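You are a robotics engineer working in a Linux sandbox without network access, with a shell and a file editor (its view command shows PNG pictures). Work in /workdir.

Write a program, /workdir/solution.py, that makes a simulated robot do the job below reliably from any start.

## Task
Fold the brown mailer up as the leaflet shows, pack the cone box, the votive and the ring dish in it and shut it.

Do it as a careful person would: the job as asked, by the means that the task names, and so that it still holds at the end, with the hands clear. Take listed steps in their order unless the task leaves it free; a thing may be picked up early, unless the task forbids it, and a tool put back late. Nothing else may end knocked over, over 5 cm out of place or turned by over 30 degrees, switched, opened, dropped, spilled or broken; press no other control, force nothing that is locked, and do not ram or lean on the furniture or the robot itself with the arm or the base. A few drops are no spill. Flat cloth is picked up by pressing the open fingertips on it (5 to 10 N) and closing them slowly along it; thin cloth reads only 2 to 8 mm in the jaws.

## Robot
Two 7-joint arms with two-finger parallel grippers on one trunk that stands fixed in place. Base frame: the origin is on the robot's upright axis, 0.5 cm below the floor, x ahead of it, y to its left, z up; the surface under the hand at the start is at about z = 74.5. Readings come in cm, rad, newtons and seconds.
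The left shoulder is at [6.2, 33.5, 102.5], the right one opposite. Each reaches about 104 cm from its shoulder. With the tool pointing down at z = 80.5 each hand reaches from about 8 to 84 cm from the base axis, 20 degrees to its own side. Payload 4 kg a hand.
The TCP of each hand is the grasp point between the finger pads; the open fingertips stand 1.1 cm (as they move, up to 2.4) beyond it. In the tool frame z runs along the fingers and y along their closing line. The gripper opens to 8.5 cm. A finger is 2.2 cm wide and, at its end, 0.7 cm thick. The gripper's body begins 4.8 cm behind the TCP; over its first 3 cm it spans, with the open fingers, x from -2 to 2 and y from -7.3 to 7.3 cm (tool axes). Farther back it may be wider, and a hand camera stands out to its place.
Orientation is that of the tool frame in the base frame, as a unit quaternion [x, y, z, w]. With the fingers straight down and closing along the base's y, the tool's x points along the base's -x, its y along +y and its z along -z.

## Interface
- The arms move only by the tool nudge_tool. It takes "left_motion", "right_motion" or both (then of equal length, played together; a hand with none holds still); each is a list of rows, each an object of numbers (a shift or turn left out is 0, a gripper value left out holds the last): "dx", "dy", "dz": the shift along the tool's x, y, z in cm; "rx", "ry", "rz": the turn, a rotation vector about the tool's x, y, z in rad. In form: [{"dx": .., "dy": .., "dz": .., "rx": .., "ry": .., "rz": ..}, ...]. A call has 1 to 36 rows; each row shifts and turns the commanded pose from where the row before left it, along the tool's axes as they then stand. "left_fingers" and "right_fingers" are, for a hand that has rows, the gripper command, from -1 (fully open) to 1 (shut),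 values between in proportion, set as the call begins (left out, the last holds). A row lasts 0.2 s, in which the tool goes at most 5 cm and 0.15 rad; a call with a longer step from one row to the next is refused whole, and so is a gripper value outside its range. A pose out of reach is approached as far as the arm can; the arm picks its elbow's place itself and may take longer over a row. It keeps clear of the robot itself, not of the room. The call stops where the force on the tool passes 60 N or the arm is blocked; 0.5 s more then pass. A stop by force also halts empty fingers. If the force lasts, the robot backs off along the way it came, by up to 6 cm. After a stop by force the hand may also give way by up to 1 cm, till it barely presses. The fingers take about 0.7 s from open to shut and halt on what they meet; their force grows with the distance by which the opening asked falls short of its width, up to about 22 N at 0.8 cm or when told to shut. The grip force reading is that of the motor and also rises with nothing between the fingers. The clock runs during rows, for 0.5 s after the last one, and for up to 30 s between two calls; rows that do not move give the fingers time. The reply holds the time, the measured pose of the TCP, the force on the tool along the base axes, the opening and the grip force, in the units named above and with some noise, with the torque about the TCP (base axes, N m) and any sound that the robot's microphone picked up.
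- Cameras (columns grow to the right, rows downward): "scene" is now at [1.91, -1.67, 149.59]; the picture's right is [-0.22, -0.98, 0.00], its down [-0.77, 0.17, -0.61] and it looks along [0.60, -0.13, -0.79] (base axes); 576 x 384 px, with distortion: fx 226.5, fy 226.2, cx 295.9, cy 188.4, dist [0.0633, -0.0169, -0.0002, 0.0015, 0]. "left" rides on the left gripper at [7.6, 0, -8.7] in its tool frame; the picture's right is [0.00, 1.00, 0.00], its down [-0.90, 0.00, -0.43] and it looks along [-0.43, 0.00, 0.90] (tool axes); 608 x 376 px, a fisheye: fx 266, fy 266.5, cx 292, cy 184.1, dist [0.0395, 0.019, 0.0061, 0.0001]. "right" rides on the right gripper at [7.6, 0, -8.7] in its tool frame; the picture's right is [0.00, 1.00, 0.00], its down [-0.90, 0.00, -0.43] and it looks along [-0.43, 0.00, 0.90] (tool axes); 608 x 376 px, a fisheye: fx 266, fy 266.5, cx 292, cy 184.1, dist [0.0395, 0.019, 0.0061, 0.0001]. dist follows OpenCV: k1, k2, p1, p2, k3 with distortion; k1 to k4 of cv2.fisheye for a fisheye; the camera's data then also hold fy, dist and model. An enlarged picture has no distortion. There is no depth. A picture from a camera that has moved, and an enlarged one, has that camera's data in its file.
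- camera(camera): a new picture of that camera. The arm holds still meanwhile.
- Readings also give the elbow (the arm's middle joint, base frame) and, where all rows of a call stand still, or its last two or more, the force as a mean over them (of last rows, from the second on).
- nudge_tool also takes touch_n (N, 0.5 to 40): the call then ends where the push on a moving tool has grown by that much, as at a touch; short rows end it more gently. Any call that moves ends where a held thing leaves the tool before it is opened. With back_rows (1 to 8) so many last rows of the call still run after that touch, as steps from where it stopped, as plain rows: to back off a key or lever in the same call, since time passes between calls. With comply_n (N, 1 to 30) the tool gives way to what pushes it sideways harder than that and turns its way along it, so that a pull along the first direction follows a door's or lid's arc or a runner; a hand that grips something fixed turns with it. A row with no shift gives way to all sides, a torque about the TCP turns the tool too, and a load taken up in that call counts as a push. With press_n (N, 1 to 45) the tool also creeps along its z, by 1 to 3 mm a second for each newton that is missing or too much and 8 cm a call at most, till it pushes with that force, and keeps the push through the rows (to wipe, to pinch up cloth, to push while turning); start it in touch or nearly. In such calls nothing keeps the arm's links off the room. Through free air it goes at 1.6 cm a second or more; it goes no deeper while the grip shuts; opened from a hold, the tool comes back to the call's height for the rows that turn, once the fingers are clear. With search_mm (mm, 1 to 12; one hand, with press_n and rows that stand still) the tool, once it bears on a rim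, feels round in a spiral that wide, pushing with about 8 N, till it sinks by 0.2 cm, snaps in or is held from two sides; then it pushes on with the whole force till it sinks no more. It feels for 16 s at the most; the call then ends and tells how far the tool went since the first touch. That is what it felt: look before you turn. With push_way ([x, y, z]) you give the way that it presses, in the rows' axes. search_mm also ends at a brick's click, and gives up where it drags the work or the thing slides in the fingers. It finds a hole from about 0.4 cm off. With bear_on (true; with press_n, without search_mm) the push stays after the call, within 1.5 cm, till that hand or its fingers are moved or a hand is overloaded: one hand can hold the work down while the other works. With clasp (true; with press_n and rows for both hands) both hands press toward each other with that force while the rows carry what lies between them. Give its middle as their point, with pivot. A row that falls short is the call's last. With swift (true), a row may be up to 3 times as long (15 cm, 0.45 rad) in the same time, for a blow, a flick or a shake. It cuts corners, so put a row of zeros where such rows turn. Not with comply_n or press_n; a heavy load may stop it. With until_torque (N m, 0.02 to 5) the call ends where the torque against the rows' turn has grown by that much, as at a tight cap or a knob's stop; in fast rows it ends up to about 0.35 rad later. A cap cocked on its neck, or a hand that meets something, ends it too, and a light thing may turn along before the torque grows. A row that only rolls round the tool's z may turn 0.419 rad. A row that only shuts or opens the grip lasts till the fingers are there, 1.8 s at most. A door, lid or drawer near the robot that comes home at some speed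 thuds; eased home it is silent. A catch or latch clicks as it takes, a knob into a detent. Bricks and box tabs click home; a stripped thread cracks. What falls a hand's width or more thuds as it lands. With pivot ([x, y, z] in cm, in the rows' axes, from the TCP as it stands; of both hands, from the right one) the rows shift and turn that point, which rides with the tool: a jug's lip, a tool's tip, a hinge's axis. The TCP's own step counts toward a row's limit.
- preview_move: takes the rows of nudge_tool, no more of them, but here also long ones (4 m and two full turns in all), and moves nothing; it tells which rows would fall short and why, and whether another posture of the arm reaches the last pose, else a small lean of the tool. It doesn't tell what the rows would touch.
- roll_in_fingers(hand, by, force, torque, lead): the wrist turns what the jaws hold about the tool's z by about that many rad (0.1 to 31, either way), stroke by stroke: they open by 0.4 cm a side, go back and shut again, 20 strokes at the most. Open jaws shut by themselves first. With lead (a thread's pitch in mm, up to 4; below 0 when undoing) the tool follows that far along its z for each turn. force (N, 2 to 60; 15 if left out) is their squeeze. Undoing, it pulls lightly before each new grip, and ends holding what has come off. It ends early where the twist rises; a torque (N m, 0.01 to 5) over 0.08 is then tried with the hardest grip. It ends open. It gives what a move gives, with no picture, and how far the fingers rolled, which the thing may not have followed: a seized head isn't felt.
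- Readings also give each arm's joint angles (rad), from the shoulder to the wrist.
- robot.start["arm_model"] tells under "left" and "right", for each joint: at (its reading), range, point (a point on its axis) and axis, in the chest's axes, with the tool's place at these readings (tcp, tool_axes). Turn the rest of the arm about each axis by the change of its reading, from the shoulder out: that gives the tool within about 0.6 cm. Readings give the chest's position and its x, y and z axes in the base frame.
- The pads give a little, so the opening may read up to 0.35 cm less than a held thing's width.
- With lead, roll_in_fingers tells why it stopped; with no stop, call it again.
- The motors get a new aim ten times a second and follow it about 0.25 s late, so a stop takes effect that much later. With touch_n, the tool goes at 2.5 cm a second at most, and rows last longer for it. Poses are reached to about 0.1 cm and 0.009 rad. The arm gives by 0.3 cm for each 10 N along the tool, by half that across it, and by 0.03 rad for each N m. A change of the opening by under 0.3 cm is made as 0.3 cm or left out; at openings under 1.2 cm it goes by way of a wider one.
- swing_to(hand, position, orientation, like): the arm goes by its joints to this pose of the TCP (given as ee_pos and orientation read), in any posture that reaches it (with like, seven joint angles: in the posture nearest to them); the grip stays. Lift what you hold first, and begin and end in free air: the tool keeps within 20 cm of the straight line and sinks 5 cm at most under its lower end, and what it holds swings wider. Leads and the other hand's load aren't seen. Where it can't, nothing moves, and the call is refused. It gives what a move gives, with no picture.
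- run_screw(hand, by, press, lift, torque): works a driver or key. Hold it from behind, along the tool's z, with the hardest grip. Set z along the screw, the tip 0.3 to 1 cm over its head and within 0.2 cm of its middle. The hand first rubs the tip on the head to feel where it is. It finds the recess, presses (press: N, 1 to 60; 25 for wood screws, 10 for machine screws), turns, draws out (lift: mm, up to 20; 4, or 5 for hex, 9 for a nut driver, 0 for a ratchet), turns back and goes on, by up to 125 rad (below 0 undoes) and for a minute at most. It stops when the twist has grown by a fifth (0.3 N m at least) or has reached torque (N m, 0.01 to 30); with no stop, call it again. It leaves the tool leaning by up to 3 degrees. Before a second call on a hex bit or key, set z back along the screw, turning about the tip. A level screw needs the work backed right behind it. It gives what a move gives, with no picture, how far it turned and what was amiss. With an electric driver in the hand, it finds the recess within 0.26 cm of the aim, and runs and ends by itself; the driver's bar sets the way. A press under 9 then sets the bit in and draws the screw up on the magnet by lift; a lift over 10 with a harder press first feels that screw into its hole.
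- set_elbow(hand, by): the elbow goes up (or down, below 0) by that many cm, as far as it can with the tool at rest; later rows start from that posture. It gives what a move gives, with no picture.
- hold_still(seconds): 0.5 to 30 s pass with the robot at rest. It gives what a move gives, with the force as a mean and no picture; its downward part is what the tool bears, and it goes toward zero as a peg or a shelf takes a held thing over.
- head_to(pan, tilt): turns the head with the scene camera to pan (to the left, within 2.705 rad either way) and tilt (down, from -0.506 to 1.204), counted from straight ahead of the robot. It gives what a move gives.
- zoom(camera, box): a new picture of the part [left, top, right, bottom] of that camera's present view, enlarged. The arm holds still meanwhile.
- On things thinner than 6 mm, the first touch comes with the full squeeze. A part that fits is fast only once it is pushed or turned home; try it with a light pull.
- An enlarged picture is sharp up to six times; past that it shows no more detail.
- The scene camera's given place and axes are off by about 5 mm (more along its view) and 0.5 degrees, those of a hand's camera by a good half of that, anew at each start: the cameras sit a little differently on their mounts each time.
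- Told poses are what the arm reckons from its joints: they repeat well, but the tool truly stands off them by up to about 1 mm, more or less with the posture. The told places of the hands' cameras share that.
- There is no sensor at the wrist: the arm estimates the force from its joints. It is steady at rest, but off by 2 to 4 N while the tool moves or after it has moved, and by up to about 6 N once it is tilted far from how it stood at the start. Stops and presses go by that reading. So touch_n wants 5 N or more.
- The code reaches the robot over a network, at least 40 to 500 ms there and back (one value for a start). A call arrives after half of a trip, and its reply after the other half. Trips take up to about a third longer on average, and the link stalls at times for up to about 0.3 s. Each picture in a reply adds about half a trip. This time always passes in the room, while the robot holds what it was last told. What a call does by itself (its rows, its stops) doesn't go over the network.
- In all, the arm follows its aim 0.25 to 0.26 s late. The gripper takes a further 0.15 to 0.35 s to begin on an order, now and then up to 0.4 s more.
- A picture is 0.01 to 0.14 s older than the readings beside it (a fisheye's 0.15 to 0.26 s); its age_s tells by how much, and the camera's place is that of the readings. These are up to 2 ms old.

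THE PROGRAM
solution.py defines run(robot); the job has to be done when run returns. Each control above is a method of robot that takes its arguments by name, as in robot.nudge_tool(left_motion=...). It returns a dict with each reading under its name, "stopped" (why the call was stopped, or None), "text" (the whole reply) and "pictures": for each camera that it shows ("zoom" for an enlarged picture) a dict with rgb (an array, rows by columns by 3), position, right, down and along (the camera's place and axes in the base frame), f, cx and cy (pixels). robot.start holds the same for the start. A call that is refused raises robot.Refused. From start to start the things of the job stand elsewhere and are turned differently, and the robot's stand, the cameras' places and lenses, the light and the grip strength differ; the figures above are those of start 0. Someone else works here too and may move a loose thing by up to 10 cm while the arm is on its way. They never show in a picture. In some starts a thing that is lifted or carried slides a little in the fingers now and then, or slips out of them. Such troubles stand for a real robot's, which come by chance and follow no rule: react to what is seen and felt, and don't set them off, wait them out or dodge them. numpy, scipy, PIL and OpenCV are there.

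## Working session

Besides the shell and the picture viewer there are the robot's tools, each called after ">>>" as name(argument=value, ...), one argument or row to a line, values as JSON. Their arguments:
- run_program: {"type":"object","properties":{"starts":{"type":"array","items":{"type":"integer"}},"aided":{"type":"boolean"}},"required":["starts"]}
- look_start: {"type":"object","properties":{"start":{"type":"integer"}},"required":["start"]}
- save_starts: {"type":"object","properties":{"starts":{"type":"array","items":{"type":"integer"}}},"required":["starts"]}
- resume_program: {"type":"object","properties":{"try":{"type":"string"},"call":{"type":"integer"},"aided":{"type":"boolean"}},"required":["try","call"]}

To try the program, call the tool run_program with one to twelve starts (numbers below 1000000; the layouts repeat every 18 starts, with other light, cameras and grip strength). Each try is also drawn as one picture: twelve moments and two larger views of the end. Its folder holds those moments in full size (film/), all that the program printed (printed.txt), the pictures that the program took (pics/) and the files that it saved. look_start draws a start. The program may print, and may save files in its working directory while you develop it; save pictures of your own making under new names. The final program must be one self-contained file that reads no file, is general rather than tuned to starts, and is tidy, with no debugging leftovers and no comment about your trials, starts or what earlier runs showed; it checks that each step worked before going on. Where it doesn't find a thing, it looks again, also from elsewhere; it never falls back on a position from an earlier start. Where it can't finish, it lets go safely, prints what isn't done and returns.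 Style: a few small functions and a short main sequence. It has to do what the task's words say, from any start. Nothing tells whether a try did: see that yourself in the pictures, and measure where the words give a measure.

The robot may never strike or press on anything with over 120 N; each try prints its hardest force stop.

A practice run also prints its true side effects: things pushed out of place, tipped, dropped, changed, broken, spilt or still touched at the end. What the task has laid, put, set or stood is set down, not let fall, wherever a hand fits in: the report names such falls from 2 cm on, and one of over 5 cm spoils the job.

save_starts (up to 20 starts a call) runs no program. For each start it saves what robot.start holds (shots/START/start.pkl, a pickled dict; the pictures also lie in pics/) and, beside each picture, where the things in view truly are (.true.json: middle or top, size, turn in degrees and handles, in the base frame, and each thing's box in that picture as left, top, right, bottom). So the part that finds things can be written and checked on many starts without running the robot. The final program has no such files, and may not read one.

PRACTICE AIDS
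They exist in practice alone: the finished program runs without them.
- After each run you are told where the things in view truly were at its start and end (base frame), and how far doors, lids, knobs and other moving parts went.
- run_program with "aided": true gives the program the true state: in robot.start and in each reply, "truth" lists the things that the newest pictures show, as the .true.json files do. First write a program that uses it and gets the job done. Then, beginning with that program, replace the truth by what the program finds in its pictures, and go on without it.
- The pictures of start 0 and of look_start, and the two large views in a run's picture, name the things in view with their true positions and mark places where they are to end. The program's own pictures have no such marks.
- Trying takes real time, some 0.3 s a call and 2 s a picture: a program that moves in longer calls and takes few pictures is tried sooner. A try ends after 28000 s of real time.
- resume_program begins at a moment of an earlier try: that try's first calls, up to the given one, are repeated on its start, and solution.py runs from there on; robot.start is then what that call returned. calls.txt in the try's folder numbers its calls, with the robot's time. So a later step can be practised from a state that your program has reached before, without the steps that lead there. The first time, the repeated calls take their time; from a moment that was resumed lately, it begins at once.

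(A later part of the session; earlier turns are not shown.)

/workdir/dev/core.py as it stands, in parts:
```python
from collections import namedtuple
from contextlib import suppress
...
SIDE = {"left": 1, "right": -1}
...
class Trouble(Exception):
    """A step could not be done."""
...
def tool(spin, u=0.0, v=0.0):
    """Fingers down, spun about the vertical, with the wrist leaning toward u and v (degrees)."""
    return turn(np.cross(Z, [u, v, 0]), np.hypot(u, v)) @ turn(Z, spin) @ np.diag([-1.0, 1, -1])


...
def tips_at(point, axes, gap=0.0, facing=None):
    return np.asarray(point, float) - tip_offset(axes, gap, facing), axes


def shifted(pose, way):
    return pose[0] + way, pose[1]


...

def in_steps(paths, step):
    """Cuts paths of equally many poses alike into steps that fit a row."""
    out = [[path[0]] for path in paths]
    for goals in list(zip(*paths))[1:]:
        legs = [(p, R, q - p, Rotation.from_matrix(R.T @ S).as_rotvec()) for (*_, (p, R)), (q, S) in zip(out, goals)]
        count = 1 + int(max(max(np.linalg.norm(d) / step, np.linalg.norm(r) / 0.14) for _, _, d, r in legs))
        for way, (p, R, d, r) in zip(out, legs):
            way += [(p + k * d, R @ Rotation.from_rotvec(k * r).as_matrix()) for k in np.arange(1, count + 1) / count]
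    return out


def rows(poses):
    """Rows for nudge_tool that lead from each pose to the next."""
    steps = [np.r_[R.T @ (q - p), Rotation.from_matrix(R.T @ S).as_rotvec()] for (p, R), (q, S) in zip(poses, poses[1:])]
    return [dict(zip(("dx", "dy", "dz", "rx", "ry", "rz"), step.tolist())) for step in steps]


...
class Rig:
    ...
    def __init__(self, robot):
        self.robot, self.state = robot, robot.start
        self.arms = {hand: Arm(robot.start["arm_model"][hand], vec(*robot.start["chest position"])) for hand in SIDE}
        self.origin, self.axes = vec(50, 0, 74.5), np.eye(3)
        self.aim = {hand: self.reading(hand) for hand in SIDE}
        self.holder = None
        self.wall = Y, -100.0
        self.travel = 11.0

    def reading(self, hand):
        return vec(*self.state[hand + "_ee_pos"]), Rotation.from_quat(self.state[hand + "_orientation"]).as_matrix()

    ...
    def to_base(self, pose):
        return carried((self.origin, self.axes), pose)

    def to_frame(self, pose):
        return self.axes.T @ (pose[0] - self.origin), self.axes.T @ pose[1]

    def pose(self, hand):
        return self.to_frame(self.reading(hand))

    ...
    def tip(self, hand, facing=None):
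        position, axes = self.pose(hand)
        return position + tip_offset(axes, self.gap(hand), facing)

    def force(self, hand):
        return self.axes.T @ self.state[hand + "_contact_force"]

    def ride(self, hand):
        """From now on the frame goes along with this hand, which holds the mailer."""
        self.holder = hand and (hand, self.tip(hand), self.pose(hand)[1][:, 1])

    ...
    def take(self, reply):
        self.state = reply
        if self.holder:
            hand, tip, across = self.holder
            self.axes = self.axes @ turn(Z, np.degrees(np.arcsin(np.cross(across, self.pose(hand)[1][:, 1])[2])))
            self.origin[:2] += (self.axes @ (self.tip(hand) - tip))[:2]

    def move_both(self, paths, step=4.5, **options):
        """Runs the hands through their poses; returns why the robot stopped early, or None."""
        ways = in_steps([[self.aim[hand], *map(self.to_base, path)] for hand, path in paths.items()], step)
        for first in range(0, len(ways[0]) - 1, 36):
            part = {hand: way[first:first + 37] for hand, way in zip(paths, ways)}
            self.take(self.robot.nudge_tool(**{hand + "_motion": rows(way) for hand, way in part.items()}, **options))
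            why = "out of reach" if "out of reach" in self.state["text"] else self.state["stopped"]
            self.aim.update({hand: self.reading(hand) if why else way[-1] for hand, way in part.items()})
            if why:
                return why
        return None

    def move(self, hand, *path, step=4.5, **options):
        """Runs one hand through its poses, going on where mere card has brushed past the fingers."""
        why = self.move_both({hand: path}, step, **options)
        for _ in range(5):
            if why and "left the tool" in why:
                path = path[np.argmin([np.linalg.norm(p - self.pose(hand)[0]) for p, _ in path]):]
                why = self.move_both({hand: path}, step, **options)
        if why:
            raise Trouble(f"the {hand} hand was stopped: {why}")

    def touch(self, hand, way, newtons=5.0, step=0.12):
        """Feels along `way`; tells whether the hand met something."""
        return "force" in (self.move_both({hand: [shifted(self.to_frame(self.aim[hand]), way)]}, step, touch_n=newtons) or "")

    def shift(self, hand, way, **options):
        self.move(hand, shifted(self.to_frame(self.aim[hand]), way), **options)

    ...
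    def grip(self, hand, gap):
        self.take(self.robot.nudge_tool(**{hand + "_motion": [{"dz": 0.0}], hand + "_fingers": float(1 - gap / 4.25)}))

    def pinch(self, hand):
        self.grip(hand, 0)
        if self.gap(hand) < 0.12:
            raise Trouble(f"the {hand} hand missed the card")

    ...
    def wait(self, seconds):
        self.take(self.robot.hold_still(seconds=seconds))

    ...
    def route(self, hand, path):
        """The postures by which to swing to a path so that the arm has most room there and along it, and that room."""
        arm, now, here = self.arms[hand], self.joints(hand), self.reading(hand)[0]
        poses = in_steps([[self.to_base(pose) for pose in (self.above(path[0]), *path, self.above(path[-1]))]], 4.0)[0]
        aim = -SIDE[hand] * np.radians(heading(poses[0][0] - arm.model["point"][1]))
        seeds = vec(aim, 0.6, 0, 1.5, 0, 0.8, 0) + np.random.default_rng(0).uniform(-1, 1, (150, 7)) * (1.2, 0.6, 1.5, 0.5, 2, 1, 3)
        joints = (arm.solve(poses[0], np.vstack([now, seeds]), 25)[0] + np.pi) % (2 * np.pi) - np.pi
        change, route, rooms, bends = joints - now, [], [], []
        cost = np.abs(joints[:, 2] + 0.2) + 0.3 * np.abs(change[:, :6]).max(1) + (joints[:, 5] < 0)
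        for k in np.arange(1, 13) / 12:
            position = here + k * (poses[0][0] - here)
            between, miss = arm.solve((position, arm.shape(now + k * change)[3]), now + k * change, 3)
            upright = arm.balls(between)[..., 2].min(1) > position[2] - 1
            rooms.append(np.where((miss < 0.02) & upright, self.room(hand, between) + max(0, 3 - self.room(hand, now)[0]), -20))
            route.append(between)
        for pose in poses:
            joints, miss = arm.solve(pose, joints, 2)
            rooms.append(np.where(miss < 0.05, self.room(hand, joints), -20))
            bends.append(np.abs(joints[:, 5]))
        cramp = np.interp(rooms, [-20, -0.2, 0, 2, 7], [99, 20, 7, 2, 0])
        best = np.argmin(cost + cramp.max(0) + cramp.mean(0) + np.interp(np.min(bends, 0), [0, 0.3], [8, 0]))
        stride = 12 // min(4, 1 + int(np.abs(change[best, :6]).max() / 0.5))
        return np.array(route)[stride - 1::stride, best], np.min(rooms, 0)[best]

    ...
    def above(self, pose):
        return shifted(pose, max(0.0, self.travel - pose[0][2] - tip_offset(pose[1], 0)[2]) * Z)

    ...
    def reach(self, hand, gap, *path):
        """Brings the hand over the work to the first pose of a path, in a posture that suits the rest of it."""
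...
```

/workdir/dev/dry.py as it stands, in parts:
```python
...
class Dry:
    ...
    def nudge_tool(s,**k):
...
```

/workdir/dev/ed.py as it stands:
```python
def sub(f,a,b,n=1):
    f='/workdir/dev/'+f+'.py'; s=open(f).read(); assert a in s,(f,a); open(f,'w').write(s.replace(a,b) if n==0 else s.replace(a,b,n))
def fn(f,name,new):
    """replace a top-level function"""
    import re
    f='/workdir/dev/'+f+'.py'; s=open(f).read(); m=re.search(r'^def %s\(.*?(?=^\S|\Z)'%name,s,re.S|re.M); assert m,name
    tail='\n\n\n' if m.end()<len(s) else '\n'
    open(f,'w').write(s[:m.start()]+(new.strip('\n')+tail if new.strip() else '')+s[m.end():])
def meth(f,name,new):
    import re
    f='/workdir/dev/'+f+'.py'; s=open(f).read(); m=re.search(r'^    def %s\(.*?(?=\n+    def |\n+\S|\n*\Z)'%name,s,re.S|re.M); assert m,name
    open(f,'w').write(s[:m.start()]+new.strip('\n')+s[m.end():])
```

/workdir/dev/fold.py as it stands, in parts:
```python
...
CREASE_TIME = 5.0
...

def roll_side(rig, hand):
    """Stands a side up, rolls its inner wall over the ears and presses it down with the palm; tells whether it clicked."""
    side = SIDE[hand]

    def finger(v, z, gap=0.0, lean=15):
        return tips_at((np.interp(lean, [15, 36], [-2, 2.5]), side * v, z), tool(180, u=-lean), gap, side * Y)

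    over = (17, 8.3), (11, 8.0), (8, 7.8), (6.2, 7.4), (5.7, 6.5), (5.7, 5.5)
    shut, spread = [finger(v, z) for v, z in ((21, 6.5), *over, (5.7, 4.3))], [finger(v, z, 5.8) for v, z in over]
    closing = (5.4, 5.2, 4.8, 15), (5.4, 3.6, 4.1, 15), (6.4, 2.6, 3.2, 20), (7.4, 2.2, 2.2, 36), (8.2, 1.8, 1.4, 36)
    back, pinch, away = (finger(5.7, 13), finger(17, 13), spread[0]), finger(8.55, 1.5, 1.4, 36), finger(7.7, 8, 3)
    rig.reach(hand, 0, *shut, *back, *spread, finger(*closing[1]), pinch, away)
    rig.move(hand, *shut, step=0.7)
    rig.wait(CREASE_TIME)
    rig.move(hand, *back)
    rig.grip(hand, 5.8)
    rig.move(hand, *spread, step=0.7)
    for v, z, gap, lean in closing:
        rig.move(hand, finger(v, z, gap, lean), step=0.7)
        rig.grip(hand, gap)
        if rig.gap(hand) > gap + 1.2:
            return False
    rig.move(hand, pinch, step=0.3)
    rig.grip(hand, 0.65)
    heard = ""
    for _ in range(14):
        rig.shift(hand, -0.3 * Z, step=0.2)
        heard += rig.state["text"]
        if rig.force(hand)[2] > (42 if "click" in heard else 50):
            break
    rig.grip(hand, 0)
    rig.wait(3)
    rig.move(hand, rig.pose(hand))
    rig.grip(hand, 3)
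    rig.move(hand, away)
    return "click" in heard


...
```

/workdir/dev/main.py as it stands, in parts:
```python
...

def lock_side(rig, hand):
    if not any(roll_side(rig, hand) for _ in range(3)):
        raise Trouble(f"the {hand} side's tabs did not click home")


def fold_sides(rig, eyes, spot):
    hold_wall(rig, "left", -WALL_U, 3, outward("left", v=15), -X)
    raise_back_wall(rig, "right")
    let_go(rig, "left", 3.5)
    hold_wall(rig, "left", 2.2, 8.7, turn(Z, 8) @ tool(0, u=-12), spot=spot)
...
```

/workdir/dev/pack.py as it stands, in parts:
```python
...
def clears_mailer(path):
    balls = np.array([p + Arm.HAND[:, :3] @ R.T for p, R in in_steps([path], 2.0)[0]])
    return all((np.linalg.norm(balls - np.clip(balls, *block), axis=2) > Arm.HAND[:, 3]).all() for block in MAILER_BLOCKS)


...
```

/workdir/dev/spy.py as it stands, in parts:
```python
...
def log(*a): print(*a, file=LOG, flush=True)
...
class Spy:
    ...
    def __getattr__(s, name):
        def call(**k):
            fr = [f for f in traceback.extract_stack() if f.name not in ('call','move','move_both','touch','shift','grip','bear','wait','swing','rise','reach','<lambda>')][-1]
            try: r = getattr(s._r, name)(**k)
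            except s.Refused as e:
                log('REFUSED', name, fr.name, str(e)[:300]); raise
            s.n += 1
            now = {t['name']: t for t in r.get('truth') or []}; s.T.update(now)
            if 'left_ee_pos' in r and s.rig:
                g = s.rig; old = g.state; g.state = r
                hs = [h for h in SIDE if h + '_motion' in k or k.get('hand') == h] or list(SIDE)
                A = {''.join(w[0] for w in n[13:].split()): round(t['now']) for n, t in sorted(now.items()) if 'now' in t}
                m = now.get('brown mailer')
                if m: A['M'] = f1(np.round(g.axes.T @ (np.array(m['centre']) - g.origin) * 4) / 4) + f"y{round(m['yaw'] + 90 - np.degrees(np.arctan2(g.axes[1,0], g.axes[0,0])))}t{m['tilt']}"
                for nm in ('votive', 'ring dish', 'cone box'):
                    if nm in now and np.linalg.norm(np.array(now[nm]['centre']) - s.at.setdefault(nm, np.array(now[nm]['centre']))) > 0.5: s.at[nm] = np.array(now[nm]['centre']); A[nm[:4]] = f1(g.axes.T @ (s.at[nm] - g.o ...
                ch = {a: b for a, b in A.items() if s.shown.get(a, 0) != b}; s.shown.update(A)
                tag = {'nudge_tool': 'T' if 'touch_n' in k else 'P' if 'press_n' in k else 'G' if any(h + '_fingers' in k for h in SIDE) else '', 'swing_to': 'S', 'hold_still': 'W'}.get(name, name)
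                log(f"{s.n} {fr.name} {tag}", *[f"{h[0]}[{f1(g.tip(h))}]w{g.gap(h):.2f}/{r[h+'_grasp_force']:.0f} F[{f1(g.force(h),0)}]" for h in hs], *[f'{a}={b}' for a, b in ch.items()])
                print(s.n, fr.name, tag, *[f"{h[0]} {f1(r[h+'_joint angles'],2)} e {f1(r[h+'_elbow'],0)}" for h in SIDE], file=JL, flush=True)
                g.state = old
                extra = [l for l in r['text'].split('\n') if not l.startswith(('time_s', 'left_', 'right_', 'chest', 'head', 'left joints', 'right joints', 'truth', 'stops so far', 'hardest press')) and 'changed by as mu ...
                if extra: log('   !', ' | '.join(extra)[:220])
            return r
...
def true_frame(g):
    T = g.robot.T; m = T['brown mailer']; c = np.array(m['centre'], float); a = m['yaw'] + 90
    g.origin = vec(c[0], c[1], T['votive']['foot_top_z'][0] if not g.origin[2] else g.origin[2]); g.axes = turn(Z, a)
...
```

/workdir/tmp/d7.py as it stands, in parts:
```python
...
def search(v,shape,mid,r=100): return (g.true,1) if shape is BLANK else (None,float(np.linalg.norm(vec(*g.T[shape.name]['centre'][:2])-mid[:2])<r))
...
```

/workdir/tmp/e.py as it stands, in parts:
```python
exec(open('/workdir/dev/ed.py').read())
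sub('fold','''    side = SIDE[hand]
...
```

```bash
cd /workdir; cat > tmp/e1.py <<'EOF'
exec(open('/workdir/dev/ed.py').read())
sub('core','''        self.holder = None
        self.wall''','''        self.holder, self.clicks = None, 0
        self.wall''')
sub('core','''        self.state = reply
''','''        self.state = reply
        self.clicks += reply["text"].count("click")
''')
fn('fold','roll_side','''
def roll_side(rig, hand):
    """Stands a side up, rolls its inner wall over the ears and presses it down with the palm; tells whether it clicked."""
    side, rig.clicks = SIDE[hand], 0

    def finger(v, z, gap=0.0, lean=15):
        return tips_at((np.interp(lean, [15, 36], [-1, 2.5]), side * v, z), tool(180, u=-lean), gap, side * Y)

    over = (17, 8.3), (11, 8.0), (8, 7.8), (6.2, 7.4), (5.7, 6.5)
    shut, spread = [finger(v, z) for v, z in ((21, 6.5), *over, (5.7, 5))], [finger(v, z, 6.4) for v, z in (*over, (4, 4))]
    closing = (4, 2.2, 5.5, 15), (4.6, 1.8, 4.5, 15), (5.5, 1.8, 3.4, 20), (6.7, 1.9, 2.2, 36), (8.2, 1.8, 1.4, 36)
    back, pinch, away = (finger(5.7, 13), finger(17, 13), spread[0]), finger(8.55, 1.5, 1.4, 36), finger(7.7, 8, 3)
    rig.reach(hand, 0, *shut, *back, *spread, finger(*closing[1]), pinch, away)
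    rig.move(hand, *shut, step=0.7)
    rig.wait(CREASE_TIME)
    rig.move(hand, *back)
    rig.grip(hand, 6.4)
    rig.move(hand, *spread, step=0.7)
    for v, z, gap, lean in closing:
        rig.move(hand, finger(v, z, rig.gap(hand), lean), step=0.7)
        rig.grip(hand, gap)
        if rig.gap(hand) > gap + 1.2:
            return False
    rig.move(hand, pinch, step=0.3)
    rig.grip(hand, 0.65)
    for _ in range(14):
        rig.shift(hand, -0.3 * Z, step=0.2)
        if rig.force(hand)[2] > (42 if rig.clicks else 50):
            break
    rig.grip(hand, 0)
    rig.wait(3)
    rig.move(hand, rig.pose(hand))
    rig.grip(hand, 3)
    rig.move(hand, away)
    return rig.clicks > 0
''')
EOF
cp dev/fold.py tmp/fold_073.py; python3 tmp/e1.py
cat > dev/t10.py <<'EOF'

def trial(g):
    g.wait(0.5); true_frame(g); g.origin[2] = g.robot.T['brown mailer']['centre'][2] - 0.15; g.travel = 27; g.ride('right')
    log(g.origin, g.tip('right'))
    log(roll_side(g, 'left'))
EOF
dev/b t10 277; sed -n 276,279p runs/073_start48/calls.txt; dev/l 73 48 | sed -n '/^27[4-8] /p' | cut -c1-120
```

```text
276 694.1 s nudge_tool
277 696.8 s nudge_tool
278 697.8 s nudge_tool
279 699.9 s nudge_tool
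274 hold_wall P r[-2.1,-9.0,0.6]w0.93/21 F[-7,-2,30]
275 let_go  l[2.0,8.8,0.5]w0.31/17 F[10,3,12] M=0.0,0.2,0.2y0t0
276 let_go G l[2.1,8.6,0.6]w3.04/0 F[-0,-3,1] lbe=92
277 let_go  l[1.1,8.5,26.1]w3.01/0 F[-0,0,0]
278 roll_side  l[0.1,8.4,26.0]w3.01/0 F[0,0,1]
```

```bash
cd /workdir; sed -i 's/(6.7, 1.9, 2.2, 36), (8.2, 1.8, 1.4, 36)/(6.7, 2, 2.2, 36), (7.8, 1.9, 1.4, 36)/' dev/fold.py; dev/b t10 277
```

```text
(no output)
```

>>> resume_program(
  try="073_start48",
  call=277,
  aided=true,
)

```text
start 48: the program ran to its end; ended at 743 s after 16 calls; force stops 0; side effects: mailer is still touched; mailer right side is still touched; mailer right inner is still touched; mailer left side is still touched; mailer left inner is still touched; mailer left roll is still touched; picture: runs/074_start48/film.png
truly, at the start (base frame, cm): brown mailer middle [56.0, 1.7, 73.5], turned -73.0 degrees; cone box middle [81.6, -19.0, 74.3], turned 134.0 degrees; brown mailer inside top [56.4, 1.8, 73.6], turned -73.0 degrees; votive middle [70.2, 28.9, 74.4], turned 32.0 degrees; ring dish middle [56.6, -31.7, 74.2], turned -4.0 degrees; brown mailer right front ear middle [50.8, -12.4, 73.5], turned to -0.0 degrees (shut 90.0, open 0.0); drain pin middle [45.5, 30.9, 76.1], turned -76.0 degrees; drain pin middle [50.2, 32.1, 76.1], turned -76.0 degrees; brown mailer left inner wall middle [50.5, 20.2, 73.5], turned to 0.0 degrees (shut 90.0, open 0.0); drain pin middle [54.8, 33.3, 76.1], turned -76.0 degrees; brown mailer right inner wall middle [61.5, -16.9, 73.5], turned to 0.0 degrees (shut 90.0, open 0.0); brown mailer right wall top middle [60.6, -13.7, 73.5], turned to 0.0 degrees (shut 90.0, open 0.0); brown mailer left wall top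 middle [51.5, 17.0, 73.5], turned to 0.0 degrees (shut 90.0, open 0.0); brown mailer right outer wall middle [59.6, -10.5, 73.5], turned to 0.0 degrees (shut 90.0, open 0.0); pin block middle [50.2, 32.1, 74.4], turned -76.0 degrees; brown mailer left outer wall middle [52.4, 13.8, 73.5], turned to 0.0 degrees (shut 90.0, open 0.0)
truly, at the end (base frame, cm): brown mailer middle [53.5, -2.8, 73.5], turned -87.0 degrees; cone box middle [81.6, -19.0, 74.3], turned 134.0 degrees; brown mailer inside top [53.9, -2.8, 73.6], turned -87.0 degrees; votive middle [70.2, 28.9, 74.4], turned 32.0 degrees; ring dish middle [56.6, -31.7, 74.2], turned -4.0 degrees; brown mailer right front ear middle [50.4, -12.2, 76.5], turned to 89.5 degrees (shut 90.0, open 0.0); brown mailer left inner wall middle [53.2, 4.7, 78.8], turned to 86.6 degrees (shut 90.0, open 0.0); brown mailer right outer wall middle [54.0, -12.4, 76.6], turned to 89.6 degrees (shut 90.0, open 0.0); brown mailer right inner wall middle [53.9, -11.7, 76.6], turned to 89.7 degrees (shut 90.0, open 0.0); brown mailer left front ear middle [49.6, 6.3, 76.5], turned to 88.6 degrees (shut 90.0, open 0.0); brown mailer left outer wall middle [53.1, 7.3, 76.5], turned to 80.4 degrees (shut 90.0, open 0.0); brown mailer left wall top middle [53.1, 7.6, 79.8], turned to 39.0 degrees (shut 90.0, open 0.0); brown mailer right wall top middle [54.0, -12.1, 79.6], turned to 90.8 degrees (shut 90.0, open 0.0); brown mailer left back ear middle [56.7, 6.7, 76.6], turned to 88.3 degrees (shut 90.0, open 0.0); brown mailer right back ear middle [57.6, -11.9, 76.6], turned to 89.5 degrees (shut 90.0, open 0.0); brown mailer front wall middle [47.3, -3.1, 76.5], turned to 87.8 degrees (shut 90.0, open 0.0)
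truly, parts that move: brown mailer right front ear turns from 90 (shut) to 0 (open) degrees: -0 at the start, -3.3 to 150.4 on the way, 89.5 at the end; brown mailer left inner wall turns from 90 (shut) to 0 (open) degrees: 0 at the start, 0 to 86.6 on the way, 86.6 at the end; brown mailer right inner wall turns from 90 (shut) to 0 (open) degrees: 0 at the start, 0 to 119.8 on the way, 89.7 at the end; brown mailer right wall top turns from 90 (shut) to 0 (open) degrees: 0 at the start, 0 to 93.6 on the way, 90.8 at the end; brown mailer left wall top turns from 90 (shut) to 0 (open) degrees: 0 at the start, 0 to 73.1 on the way, 39 at the end; brown mailer right outer wall turns from 90 (shut) to 0 (open) degrees: 0 at the start, 0 to 90.5 on the way, 89.6 at the end; brown mailer left outer wall turns from 90 (shut) to 0 (open) degrees: 0 at the start, 0 to 90.4 on the way, 80.4 at the end; brown mailer left front ear turns from 90 (shut) to 0 (open) degrees: -0 at the start, -3.3 to 148.9 on the way, 88.6 at the end
```

```bash
cd /workdir; dev/l | cut -c1-130 | sed 's/roll_side//; s/M=.*//'
```

```text
/workdir/runs/074_start48
278 trial W l[1.1,8.3,24.7]w3.01/0 F[-0,1,0] r[-2.0,-9.2,-0.7]w0.93/21 F[-6,-2,28] bw=86 fw=88 rbe=90 rfe=90 riw=89 row=90 rwt=91 
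[53.4  -2.8  73.35] [-2.03 -9.25  0.47]
279   l[1.2,8.3,27.1]w3.01/0 F[-0,-1,-1] 
280  G l[1.1,8.3,27.0]w0.00/17 F[-0,-0,-1]
   room 1.1 3 [-0.46  0.72 -1.53  1.64  0.96  1.39 -1.21]
281  S l[0.3,12.7,26.9]w0.00/17 F[-1,-1,1]
282  S l[-0.6,16.9,26.9]w0.00/17 F[-1,-2,-0] lbe=91 lfe=86
283  S l[-1.1,21.0,27.0]w0.00/17 F[-1,1,0]
284   l[-1.0,21.1,6.4]w0.00/17 F[-0,0,1] liw=21 low=38
285   l[-1.0,5.6,5.1]w0.00/17 F[0,-1,3] lfe=90 liw=50 low=90 lwt=70 riw=90
286  W l[-1.0,5.7,5.1]w0.00/17 F[-1,-1,3] r[-2.0,-9.3,0.4]w0.93/21 F[-5,-2,31] liw=49 low=89 lwt=72
287   l[-0.9,20.2,7.7]w0.00/16 F[-0,-0,2] liw=26 low=51 lwt=40
288  G l[-1.0,20.3,8.3]w6.45/0 F[0,-1,2]
289   l[-1.0,7.2,4.1]w6.48/0 F[-1,-1,2] liw=44 low=90 lwt=73
290   l[-1.0,7.3,2.3]w6.60/3 F[1,-1,3] lfe=89 low=82 lwt=72
291  G l[-1.0,7.3,2.2]w6.35/15 F[-1,1,2] liw=75 low=83 lwt=44
292   l[-1.0,7.7,1.9]w6.11/10 F[-1,-2,2] lbe=90 liw=84 low=80 lwt=41
293  G l[-1.0,7.7,1.9]w6.08/18 F[-0,-2,5] lbe=88 liw=87 lwt=39
False
```

```bash
cd /workdir; cat > tmp/e1.py <<'EOF'
exec(open('/workdir/dev/ed.py').read())
sub('fold','[finger(v, z, 6.4) for v, z in (*over, (4, 4))]','[finger(v, z, 5.4) for v, z in (*over, (4.8, 4))]')
sub('fold','(4, 2.2, 5.5, 15), (4.6, 1.8, 4.5, 15), (5.5, 1.8, 3.4, 20), (6.7, 2, 2.2, 36), (7.8, 1.9, 1.4, 36)','(5.7, 3.8, 4.2, 15), (6.7, 3.6, 3.2, 15), (7.4, 3.5, 2.5, 15), (7.2, 2.2, 2.2, 36), (8.2, 1.8, 1.4, 36)')
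sub('fold','rig.grip(hand, 6.4)','rig.grip(hand, 5.4)')
sub('fold','finger(v, z, rig.gap(hand), lean)','finger(v, z, gap, lean)')
sub('fold','[15, 36], [-1, 2.5]','[15, 36], [-2, 2.5]')
EOF
python3 tmp/e1.py; dev/b t10 277
```

```text
(no output)
```

>>> resume_program(
  try="073_start48",
  call=277,
  aided=true,
)

```text
start 48: the program ran to its end; ended at 775 s after 41 calls; force stops 0; side effects: mailer is still touched; mailer right side is still touched; mailer right inner is still touched; picture: runs/075_start48/film.png
truly, at the start (base frame, cm): brown mailer middle [56.0, 1.7, 73.5], turned -73.0 degrees; cone box middle [81.6, -19.0, 74.3], turned 134.0 degrees; brown mailer inside top [56.4, 1.8, 73.6], turned -73.0 degrees; votive middle [70.2, 28.9, 74.4], turned 32.0 degrees; ring dish middle [56.6, -31.7, 74.2], turned -4.0 degrees; brown mailer right front ear middle [50.8, -12.4, 73.5], turned to -0.0 degrees (shut 90.0, open 0.0); drain pin middle [45.5, 30.9, 76.1], turned -76.0 degrees; drain pin middle [50.2, 32.1, 76.1], turned -76.0 degrees; brown mailer left inner wall middle [50.5, 20.2, 73.5], turned to 0.0 degrees (shut 90.0, open 0.0); drain pin middle [54.8, 33.3, 76.1], turned -76.0 degrees; brown mailer right inner wall middle [61.5, -16.9, 73.5], turned to 0.0 degrees (shut 90.0, open 0.0); brown mailer right wall top middle [60.6, -13.7, 73.5], turned to 0.0 degrees (shut 90.0, open 0.0); brown mailer left wall top middle [51.5, 17.0, 73.5], turned to 0.0 degrees (shut 90.0, open 0.0); brown mailer right outer wall middle [59.6, -10.5, 73.5], turned to 0.0 degrees (shut 90.0, open 0.0); pin block middle [50.2, 32.1, 74.4], turned -76.0 degrees; brown mailer left outer wall middle [52.4, 13.8, 73.5],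 turned to 0.0 degrees (shut 90.0, open 0.0)
truly, at the end (base frame, cm): brown mailer middle [53.8, -2.8, 73.5], turned -88.0 degrees; cone box middle [81.6, -19.0, 74.3], turned 134.0 degrees; brown mailer inside top [54.2, -2.8, 73.6], turned -88.0 degrees; votive middle [70.2, 28.9, 74.4], turned 32.0 degrees; ring dish middle [56.6, -31.7, 74.2], turned -4.0 degrees; brown mailer right outer wall middle [54.1, -12.4, 76.6], turned to 89.6 degrees (shut 90.0, open 0.0); brown mailer right inner wall middle [54.1, -11.8, 76.6], turned to 89.9 degrees (shut 90.0, open 0.0); brown mailer right wall top middle [54.1, -12.1, 79.6], turned to 90.6 degrees (shut 90.0, open 0.0); brown mailer left inner wall middle [53.4, 7.4, 79.9], turned to 51.9 degrees (shut 90.0, open 0.0); brown mailer right back ear middle [57.7, -12.0, 76.6], turned to 89.5 degrees (shut 90.0, open 0.0); brown mailer left wall top middle [53.3, 10.4, 78.6], turned to 57.1 degrees (shut 90.0, open 0.0); brown mailer left front ear middle [49.9, 6.4, 76.5], turned to 86.6 degrees (shut 90.0, open 0.0); brown mailer left outer wall middle [53.4, 8.6, 75.9], turned to 51.9 degrees (shut 90.0, open 0.0); brown mailer left back ear middle [57.0, 6.6, 76.6], turned to 88.7 degrees (shut 90.0, open 0.0); brown mailer front wall middle [47.5, -3.1, 76.5], turned to 87.8 degrees (shut 90.0, open 0.0); brown mailer back wall middle [60.1, -2.6, 76.6], turned to 86.3 degrees (shut 90.0, open 0.0)
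truly, parts that move: brown mailer right front ear turns from 90 (shut) to 0 (open) degrees: -0 at the start, -0 to -0 on the way, -0 at the end; brown mailer left inner wall turns from 90 (shut) to 0 (open) degrees: 0 at the start, 0 to 89.7 on the way, 51.9 at the end; brown mailer right inner wall turns from 90 (shut) to 0 (open) degrees: 0 at the start, 0 to 89.9 on the way, 89.9 at the end; brown mailer right wall top turns from 90 (shut) to 0 (open) degrees: 0 at the start, 0 to 91.2 on the way, 90.6 at the end; brown mailer left wall top turns from 90 (shut) to 0 (open) degrees: 0 at the start, 0 to 98.8 on the way, 57.1 at the end; brown mailer right outer wall turns from 90 (shut) to 0 (open) degrees: 0 at the start, 0 to 89.7 on the way, 89.6 at the end; brown mailer left outer wall turns from 90 (shut) to 0 (open) degrees: 0 at the start, 0 to 90.4 on the way, 51.9 at the end; brown mailer right back ear turns from 90 (shut) to 0 (open) degrees: 89.5 at the start, 89.5 to 89.5 on the way, 89.5 at the end
```

```bash
cd /workdir; dev/l | cut -c1-130 | sed 's/roll_side//; s/M=.*//' | tail -n +15
```

```text
289   l[-2.1,7.4,4.1]w5.42/0 F[0,-0,2] lfe=90 liw=47 low=90 lwt=74
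290   l[-2.1,7.7,4.2]w5.42/0 F[-1,-1,1] lfe=89 low=87 lwt=76
291  G l[-2.0,7.7,3.9]w4.37/1 F[-2,-0,1] lbe=90 liw=49 low=88 lwt=80
292   l[-2.0,8.1,4.0]w4.31/2 F[-1,-3,2] lbe=89 liw=50 low=86 lwt=81
293  G l[-2.0,8.2,3.8]w3.35/2 F[-2,-1,2] liw=53 low=89 lwt=86 
294   l[-2.0,8.4,3.8]w3.29/1 F[0,-4,1] liw=54 low=88 lwt=87
295  G l[-2.0,8.6,3.7]w2.64/2 F[-1,-1,1] liw=56 low=89 lwt=92
296   l[-0.2,8.5,3.1]w2.60/2 F[0,-1,-1] lbe=90 lfe=90 liw=55 low=90 lwt=98
   ! stopped in row 3 (left hand): the held thing left the tool; the commanded pose is now the measured one
297   l[2.4,8.4,2.4]w2.60/2 F[-3,4,6] liw=60 lwt=99 
298  G l[2.3,8.4,2.3]w2.57/7 F[-2,4,6] lwt=98 
299   l[2.3,8.4,2.3]w2.57/6 F[-5,-1,11]
300  G l[2.3,8.5,2.3]w2.45/18 F[-6,-0,11] liw=64 lwt=97
301   l[2.3,8.6,2.3]w2.36/20 F[-7,-3,14] liw=66 low=89 lwt=96
302  G l[2.3,8.6,2.3]w2.36/21 F[-7,-3,14] liw=67 lwt=95
303   l[2.3,8.6,2.3]w2.36/20 F[-7,-3,18] liw=68 lwt=94
304   l[2.3,8.6,2.3]w2.33/19 F[-9,-1,23]
305   l[2.3,8.6,2.3]w2.33/19 F[-10,0,29] liw=69 lwt=93
306   l[2.3,8.6,2.3]w2.33/20 F[-12,1,34] liw=71 lwt=92
307   l[2.4,8.6,2.1]w2.36/21 F[-11,1,37] liw=73 low=90 lwt=90
308   l[2.5,8.5,1.9]w2.39/21 F[-11,1,36] liw=76 lwt=88
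309   l[2.5,8.5,1.7]w2.45/21 F[-9,2,37] liw=78 lwt=85
310   l[2.6,8.5,1.5]w2.39/20 F[-8,2,39] liw=81 lwt=84
311   l[2.6,8.6,1.3]w2.29/18 F[-7,2,40] liw=86 lwt=80
312   l[2.6,8.6,1.2]w2.29/19 F[-7,3,46]
313   l[2.6,8.6,1.2]w2.29/18 F[-8,4,52] liw=87
314  G l[2.6,8.6,1.2]w2.29/18 F[-7,5,51]
315  W l[2.6,8.6,1.1]w2.23/17 F[-9,4,48] r[-2.0,-9.2,0.4]w0.96/21 F[-2,-3,28]
316   l[2.4,8.8,1.1]w2.08/19 F[2,3,1] lbe=89 liw=90 low=89 lwt=79
317  G l[2.5,8.6,1.2]w3.04/0 F[1,-0,2] lbe=90 liw=77 low=90 lwt=85
318   l[-2.0,9.2,8.0]w3.04/0 F[1,-1,-1] lbe=89 lfe=87 liw=52 low=52 lwt=57 
False
```

```bash
cd /workdir; cat > tmp/e1.py <<'EOF'
exec(open('/workdir/dev/ed.py').read())
sub('core','''    def pinch(self, hand):''','''    def squeeze(self, hand, newtons, first, last):
        """Closes in small steps from one opening to another; tells whether the grip came up to this force."""
        for gap in np.arange(first, last, -0.32):
            self.grip(hand, gap)
            if self.state[hand + "_grasp_force"] > newtons:
                return True
        return False

    def pinch(self, hand):''')
fn('fold','roll_side','''
def roll_side(rig, hand):
    """Stands a side up, sharpens its inner crease by a squeeze and rolls the inner wall over the ears."""
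    def finger(v, z, gap, lean=15):
        return tips_at((np.interp(lean, [15, 36], [-1.5, 2.5]), SIDE[hand] * v, z), tool(180, u=-lean), gap, SIDE[hand] * Y)

    over = (17, 8.3), (11, 8.0), (8, 7.8), (6.2, 7.4), (5.7, 6.5)
    shut = [finger(v, z, 0) for v, z in ((21, 6.5), *over, (5.7, 5), (5.7, 13), (17, 13))]
    spread = [finger(v, z, 6.4) for v, z in (*over, (4, 4), (4, 2.4))]
    again = [finger(v, z, 6.4) for v, z in ((4, 8), *over[3:], (5.2, 5.5))]
    closing = (5.4, 5.2, 4.8, 15), (5.4, 3.6, 4.1, 15), (6.4, 2.6, 3.2, 20), (7.4, 2.2, 2.2, 36), (8.2, 1.8, 1.4, 36)
    home, away = finger(8.55, 1.5, 1.4, 36), finger(7.7, 8, 3)
    rig.reach(hand, 0, *shut, *spread, *again, finger(*closing[1]), home, away)
    rig.move(hand, *shut, step=0.7)
    rig.grip(hand, 6.4)
    rig.move(hand, *spread, step=0.7)
    rig.squeeze(hand, 11, 6.1, 4.7)
    rig.grip(hand, 6.4)
    rig.move(hand, *again, step=0.7)
    for v, z, gap, lean in closing:
        rig.move(hand, finger(v, z, gap, lean), step=0.7)
        rig.grip(hand, gap)
        if rig.gap(hand) > gap + 1.2:
            return
    rig.move(hand, home, step=0.3)
    press_tabs(rig, hand)
    rig.move(hand, away)


def press_tabs(rig, hand):
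    """Holds the double wall together and presses it down with the palm."""
    rig.grip(hand, 0.65)
    for _ in range(14):
        if rig.gap(hand) < 1.5 and rig.force(hand)[2] < (42 if rig.clicks else 50):
            rig.shift(hand, -0.3 * Z, step=0.2)
    rig.grip(hand, 0)
    rig.wait(3)
    rig.move(hand, rig.pose(hand))
    rig.grip(hand, 3)
''')
fn('main','lock_side','''
def lock_side(rig, hand):
    rig.clicks = 0
    for _ in range(3):
        roll_side(rig, hand)
        if rig.clicks:
            return
    raise Trouble(f"the {hand} side's tabs did not click home")
''')
EOF
python3 tmp/e1.py; dev/b t10 277
```

```text
(no output)
```

>>> resume_program(
  try="073_start48",
  call=277,
  aided=true,
)

```text
start 48: the program ran to its end; ended at 752 s after 21 calls; force stops 0; side effects: mailer is still touched; mailer right side is still touched; mailer right inner is still touched; mailer left side is still touched; mailer left roll is still touched; mailer left inner is still touched; picture: runs/076_start48/film.png
truly, at the start (base frame, cm): brown mailer middle [56.0, 1.7, 73.5], turned -73.0 degrees; cone box middle [81.6, -19.0, 74.3], turned 134.0 degrees; brown mailer inside top [56.4, 1.8, 73.6], turned -73.0 degrees; votive middle [70.2, 28.9, 74.4], turned 32.0 degrees; ring dish middle [56.6, -31.7, 74.2], turned -4.0 degrees; brown mailer right front ear middle [50.8, -12.4, 73.5], turned to -0.0 degrees (shut 90.0, open 0.0); drain pin middle [45.5, 30.9, 76.1], turned -76.0 degrees; drain pin middle [50.2, 32.1, 76.1], turned -76.0 degrees; brown mailer left inner wall middle [50.5, 20.2, 73.5], turned to 0.0 degrees (shut 90.0, open 0.0); drain pin middle [54.8, 33.3, 76.1], turned -76.0 degrees; brown mailer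 right inner wall middle [61.5, -16.9, 73.5], turned to 0.0 degrees (shut 90.0, open 0.0); brown mailer right wall top middle [60.6, -13.7, 73.5], turned to 0.0 degrees (shut 90.0, open 0.0); brown mailer left wall top middle [51.5, 17.0, 73.5], turned to 0.0 degrees (shut 90.0, open 0.0); brown mailer right outer wall middle [59.6, -10.5, 73.5], turned to 0.0 degrees (shut 90.0, open 0.0); pin block middle [50.2, 32.1, 74.4], turned -76.0 degrees; brown mailer left outer wall middle [52.4, 13.8, 73.5], turned to 0.0 degrees (shut 90.0, open 0.0)
truly, at the end (base frame, cm): brown mailer middle [53.6, -2.8, 73.5], turned -88.0 degrees; cone box middle [81.6, -19.0, 74.3], turned 134.0 degrees; brown mailer inside top [54.0, -2.8, 73.6], turned -88.0 degrees; votive middle [70.2, 28.9, 74.4], turned 32.0 degrees; ring dish middle [56.6, -31.7, 74.2], turned -4.0 degrees; brown mailer left inner wall middle [53.3, 4.2, 81.3], turned to 59.1 degrees (shut 90.0, open 0.0); brown mailer right outer wall middle [54.0, -12.4, 76.6], turned to 89.6 degrees (shut 90.0, open 0.0); brown mailer right inner wall middle [54.0, -11.8, 76.6], turned to 90.2 degrees (shut 90.0, open 0.0); brown mailer left wall top middle [53.2, 7.0, 79.9], turned to 12.8 degrees (shut 90.0, open 0.0); brown mailer right wall top middle [54.0, -12.1, 79.6], turned to 90.3 degrees (shut 90.0, open 0.0); brown mailer left front ear middle [49.7, 6.3, 76.5], turned to 89.2 degrees (shut 90.0, open 0.0); brown mailer left outer wall middle [53.2, 6.9, 76.6], turned to 86.8 degrees (shut 90.0, open 0.0); brown mailer right back ear middle [57.6, -11.9, 76.6], turned to 89.5 degrees (shut 90.0, open 0.0); brown mailer left back ear middle [56.8, 6.5, 76.6], turned to 91.1 degrees (shut 90.0, open 0.0);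 brown mailer front wall middle [47.3, -3.1, 76.5], turned to 87.8 degrees (shut 90.0, open 0.0); brown mailer back wall middle [59.9, -2.6, 76.6], turned to 86.2 degrees (shut 90.0, open 0.0)
truly, parts that move: brown mailer right front ear turns from 90 (shut) to 0 (open) degrees: -0 at the start, -0 to -0 on the way, -0 at the end; brown mailer left inner wall turns from 90 (shut) to 0 (open) degrees: 0 at the start, 0 to 82.9 on the way, 59.1 at the end; brown mailer right inner wall turns from 90 (shut) to 0 (open) degrees: 0 at the start, 0 to 90.2 on the way, 90.2 at the end; brown mailer right wall top turns from 90 (shut) to 0 (open) degrees: 0 at the start, 0 to 91.2 on the way, 90.3 at the end; brown mailer left wall top turns from 90 (shut) to 0 (open) degrees: 0 at the start, 0 to 71.1 on the way, 12.8 at the end; brown mailer right outer wall turns from 90 (shut) to 0 (open) degrees: 0 at the start, 0 to 89.7 on the way, 89.6 at the end; brown mailer left outer wall turns from 90 (shut) to 0 (open) degrees: 0 at the start, 0 to 86.9 on the way, 86.8 at the end; brown mailer right back ear turns from 90 (shut) to 0 (open) degrees: 89.5 at the start, 89.5 to 89.5 on the way, 89.5 at the end
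```

```bash
cd /workdir; dev/l | cut -c1-130 | sed 's/roll_side//; s/press_tabs//; s/M=.*//' | tail -n +11
```

```text
285   l[-1.3,5.7,9.0]w0.00/17 F[-1,0,0] lfe=89 liw=33 low=82 lwt=43 riw=90 
286   l[-1.4,16.9,13.0]w0.00/17 F[-1,-1,1] liw=25 low=50 lwt=31
287  G l[-1.6,17.0,13.6]w6.45/0 F[0,-1,1]
288   l[-1.4,7.1,2.5]w6.57/2 F[-1,-0,1] liw=46 low=84 lwt=71 
289 squeeze G l[-1.4,7.1,2.5]w6.51/6 F[-0,-0,-0] liw=48 lwt=69
290 squeeze G l[-1.4,7.1,2.4]w6.48/10 F[0,-0,0] liw=57 lwt=61
291 squeeze G l[-1.4,7.2,2.4]w6.20/12 F[-2,2,2] liw=83 low=85 lwt=36
292  G l[-1.5,7.2,2.7]w6.97/8 F[-1,1,3] liw=63 low=82 lwt=29
293   l[-1.3,7.1,5.7]w6.39/1 F[0,0,0] liw=43 low=84 lwt=28 rwt=90 
   ! stopped in row 6 (left hand): the held thing left the tool; the commanded pose is now the measured one
294   l[-1.6,8.4,5.5]w6.39/0 F[0,-1,1] lfe=88 low=73
295   l[-1.6,7.8,5.5]w6.39/0 F[-0,0,1] low=78
296  G l[-1.6,7.8,5.5]w5.61/11 F[1,1,2] lfe=89 liw=54 low=83 lwt=14
297   l[-1.6,7.3,4.8]w6.04/15 F[-1,3,15] liw=59 low=87 lwt=13
298  G l[-1.6,7.3,4.8]w6.04/15 F[-1,3,15]
None
```

```bash
cd /workdir; cat > tmp/e1.py <<'EOF'
exec(open('/workdir/dev/ed.py').read())
meth('core','squeeze','''
    def squeeze(self, hand, first, last, enough):
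        """Closes in small steps from one opening toward another; tells whether it was enough."""
        for gap in np.arange(first, last, -0.32):
            self.grip(hand, gap)
            if enough():
                return True
        return False
''')
sub('core','from collections import','import re\nfrom collections import')
meth('core','move_both','''
    def go(self, hand, path, step, **options):
        """Runs a hand through poses, going on where card has merely brushed past the fingers; gives why it stopped early."""
        path = [self.to_base(pose) for pose in path]
        for _ in range(20):
            way = in_steps([self.aim[hand], *path], step)
            self.take(self.robot.nudge_tool(**{hand + "_motion": rows(way[:37])}, **options))
            why = "out of reach" if "out of reach" in self.state["text"] else self.state["stopped"]
            brushed = re.search(r"row (\\d+).*left the tool", self.state["text"])
            self.aim[hand] = self.reading(hand) if why else way[:37][-1]
            path = way[int(brushed[1]) if brushed else 37:]
            if not brushed and (why or not path):
                break
        return why
''')
meth('core','move','''
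    def move(self, hand, *path, step=4.5, **options):
        why = self.go(hand, path, step, **options)
        if why:
            raise Trouble(f"the {hand} hand was stopped: {why}")
''')
sub('core','self.move_both({hand: [shifted(self.to_frame(self.aim[hand]), way)]}, step, touch_n=newtons)','self.go(hand, [shifted(self.to_frame(self.aim[hand]), way)], step, touch_n=newtons)')
fn('core','in_steps','''
def in_steps(path, step):
    """Cuts a path into steps that fit a row."""
    way = [path[0]]
    for (p, R), (q, S) in zip(path, path[1:]):
        r = Rotation.from_matrix(R.T @ S).as_rotvec()
        count = 1 + int(max(np.linalg.norm(q - p) / step, np.linalg.norm(r) / 0.14))
        way += [(p + k * (q - p), R @ Rotation.from_rotvec(k * r).as_matrix()) for k in np.arange(1, count + 1) / count]
    return way
''')
sub('core','in_steps([[self.to_base(pose) for pose in (self.above(path[0]), *path, self.above(path[-1]))]], 4.0)[0]','in_steps([self.to_base(pose) for pose in (self.above(path[0]), *path, self.above(path[-1]))], 4.0)')
sub('pack','in_steps([path], 2.0)[0]','in_steps(path, 2.0)')
sub('spy',"'move_both'","'go','squeeze'")
sub('fold','''    rig.squeeze(hand, 11, 6.1, 4.7)
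    rig.grip(hand, 6.4)
''','''    slack = rig.gap(hand)
    rig.squeeze(hand, 6.1, 5, lambda: rig.gap(hand) < slack - 0.17)
    rig.grip(hand, 7)
''')
sub('fold','again = [finger(v, z, 6.4) for v, z in ((4, 8), *over[3:], (5.2, 5.5))]','again = [finger(v, z, 7) for v, z in ((3.7, 9), (6.2, 9), (5.7, 6.5), (4.8, 5.5))]')
EOF
python3 tmp/e1.py; dev/b t10 277; grep -n 'move_both\|in_steps' dev/*.py | grep -v '^dev/t' | cut -c1-120; grep -h -o 'stopped in[^|]*left the tool' runs/07*/log.txt | sed 's/[0-9]\+/N/' | sort | uniq -c;  grep -h  'left the tool' runs/0[67]*/log.txt | grep -v 'in row' | sort | uniq -c | head -3
```

```text
dev/core.py:61:def in_steps(path, step):
dev/core.py:178:            way = in_steps([self.aim[hand], *path], step)
dev/core.py:244:        poses = in_steps([self.to_base(pose) for pose in (self.above(path[0]), *path, self.above(path[-1
dev/dry.py:53:    for i,pose in enumerate(in_steps([[g.to_base(p) for p in path]],4.0)[0]):
dev/dry.py:62:    for i,pose in enumerate(in_steps([[g.to_base(p) for p in [g.pose(hand),*path]]],4.0)[0]):
dev/dry2.py:11:        for pose in in_steps([[self.to_base(p) for p in full]],4.0)[0]:
dev/pack.py:14:    balls = np.array([p + Arm.HAND[:, :3] @ R.T for p, R in in_steps(path, 2.0)])
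     34 stopped in row N (left hand): the held thing left the tool
     25 stopped in row N (right hand): the held thing left the tool
```

>>> resume_program(
  try="073_start48",
  call=277,
  aided=true,
)

```text
start 48: the program ran to its end; ended at 764 s after 21 calls; force stops 1, the hardest at 64 N; side effects: mailer is still touched; mailer right side is still touched; mailer right inner is still touched; mailer left inner is still touched; picture: runs/077_start48/film.png
truly, at the start (base frame, cm): brown mailer middle [56.0, 1.7, 73.5], turned -73.0 degrees; cone box middle [81.6, -19.0, 74.3], turned 134.0 degrees; brown mailer inside top [56.4, 1.8, 73.6], turned -73.0 degrees; votive middle [70.2, 28.9, 74.4], turned 32.0 degrees; ring dish middle [56.6, -31.7, 74.2], turned -4.0 degrees; brown mailer right front ear middle [50.8, -12.4, 73.5], turned to -0.0 degrees (shut 90.0, open 0.0); drain pin middle [45.5, 30.9, 76.1], turned -76.0 degrees; drain pin middle [50.2, 32.1, 76.1], turned -76.0 degrees; brown mailer left inner wall middle [50.5, 20.2, 73.5], turned to 0.0 degrees (shut 90.0, open 0.0); drain pin middle [54.8, 33.3, 76.1], turned -76.0 degrees; brown mailer right inner wall middle [61.5, -16.9, 73.5], turned to 0.0 degrees (shut 90.0, open 0.0); brown mailer right wall top middle [60.6, -13.7, 73.5], turned to 0.0 degrees (shut 90.0, open 0.0); brown mailer left wall top middle [51.5, 17.0, 73.5], turned to 0.0 degrees (shut 90.0, open 0.0); brown mailer right outer wall middle [59.6, -10.5, 73.5], turned to 0.0 degrees (shut 90.0, open 0.0); pin block middle [50.2, 32.1, 74.4], turned -76.0 degrees; brown mailer left outer wall middle [52.4, 13.8, 73.5], turned to 0.0 degrees (shut 90.0, open 0.0)
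truly, at the end (base frame, cm): brown mailer middle [53.6, -3.0, 73.5], turned -87.0 degrees; cone box middle [81.6, -19.0, 74.3], turned 134.0 degrees; brown mailer inside top [54.0, -3.0, 73.6], turned -87.0 degrees; votive middle [70.2, 28.9, 74.4], turned 32.0 degrees; ring dish middle [56.6, -31.7, 74.2], turned -4.0 degrees; brown mailer right outer wall middle [54.1, -12.6, 76.6], turned to 89.6 degrees (shut 90.0, open 0.0); brown mailer right inner wall middle [54.0, -11.9, 76.6], turned to 90.0 degrees (shut 90.0, open 0.0); brown mailer left inner wall middle [53.2, 6.7, 79.4], turned to 2.7 degrees (shut 90.0, open 0.0); brown mailer right wall top middle [54.0, -12.3, 79.6], turned to 90.5 degrees (shut 90.0, open 0.0); brown mailer left front ear middle [49.7, 6.2, 76.5], turned to 87.0 degrees (shut 90.0, open 0.0); brown mailer left wall top middle [53.0, 9.9, 78.5], turned to 108.0 degrees (shut 90.0, open 0.0); brown mailer right back ear middle [57.6, -12.1, 76.6], turned to 89.5 degrees (shut 90.0, open 0.0); brown mailer left outer wall middle [53.1, 8.4, 75.9], turned to 52.9 degrees (shut 90.0, open 0.0); brown mailer left back ear middle [56.8, 6.3, 76.6], turned to 91.8 degrees (shut 90.0, open 0.0); brown mailer front wall middle [47.4, -3.3, 76.5], turned to 87.9 degrees (shut 90.0, open 0.0); brown mailer left lid wing middle [60.1, 8.0, 85.7], turned to 0.0 degrees (shut 90.0, open 0.0)
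truly, parts that move: brown mailer right front ear turns from 90 (shut) to 0 (open) degrees: -0 at the start, -0 to -0 on the way, -0 at the end; brown mailer left inner wall turns from 90 (shut) to 0 (open) degrees: 0 at the start, -32.7 to 83.2 on the way, 2.7 at the end; brown mailer right inner wall turns from 90 (shut) to 0 (open) degrees: 0 at the start, 0 to 90 on the way, 90 at the end; brown mailer right wall top turns from 90 (shut) to 0 (open) degrees: 0 at the start, 0 to 91.2 on the way, 90.5 at the end; brown mailer left wall top turns from 90 (shut) to 0 (open) degrees: 0 at the start, 0 to 135.7 on the way, 108 at the end; brown mailer right outer wall turns from 90 (shut) to 0 (open) degrees: 0 at the start, 0 to 89.7 on the way, 89.6 at the end; brown mailer left outer wall turns from 90 (shut) to 0 (open) degrees: 0 at the start, 0 to 85.4 on the way, 52.9 at the end; brown mailer right back ear turns from 90 (shut) to 0 (open) degrees: 89.5 at the start, 89.5 to 89.5 on the way, 89.5 at the end
```

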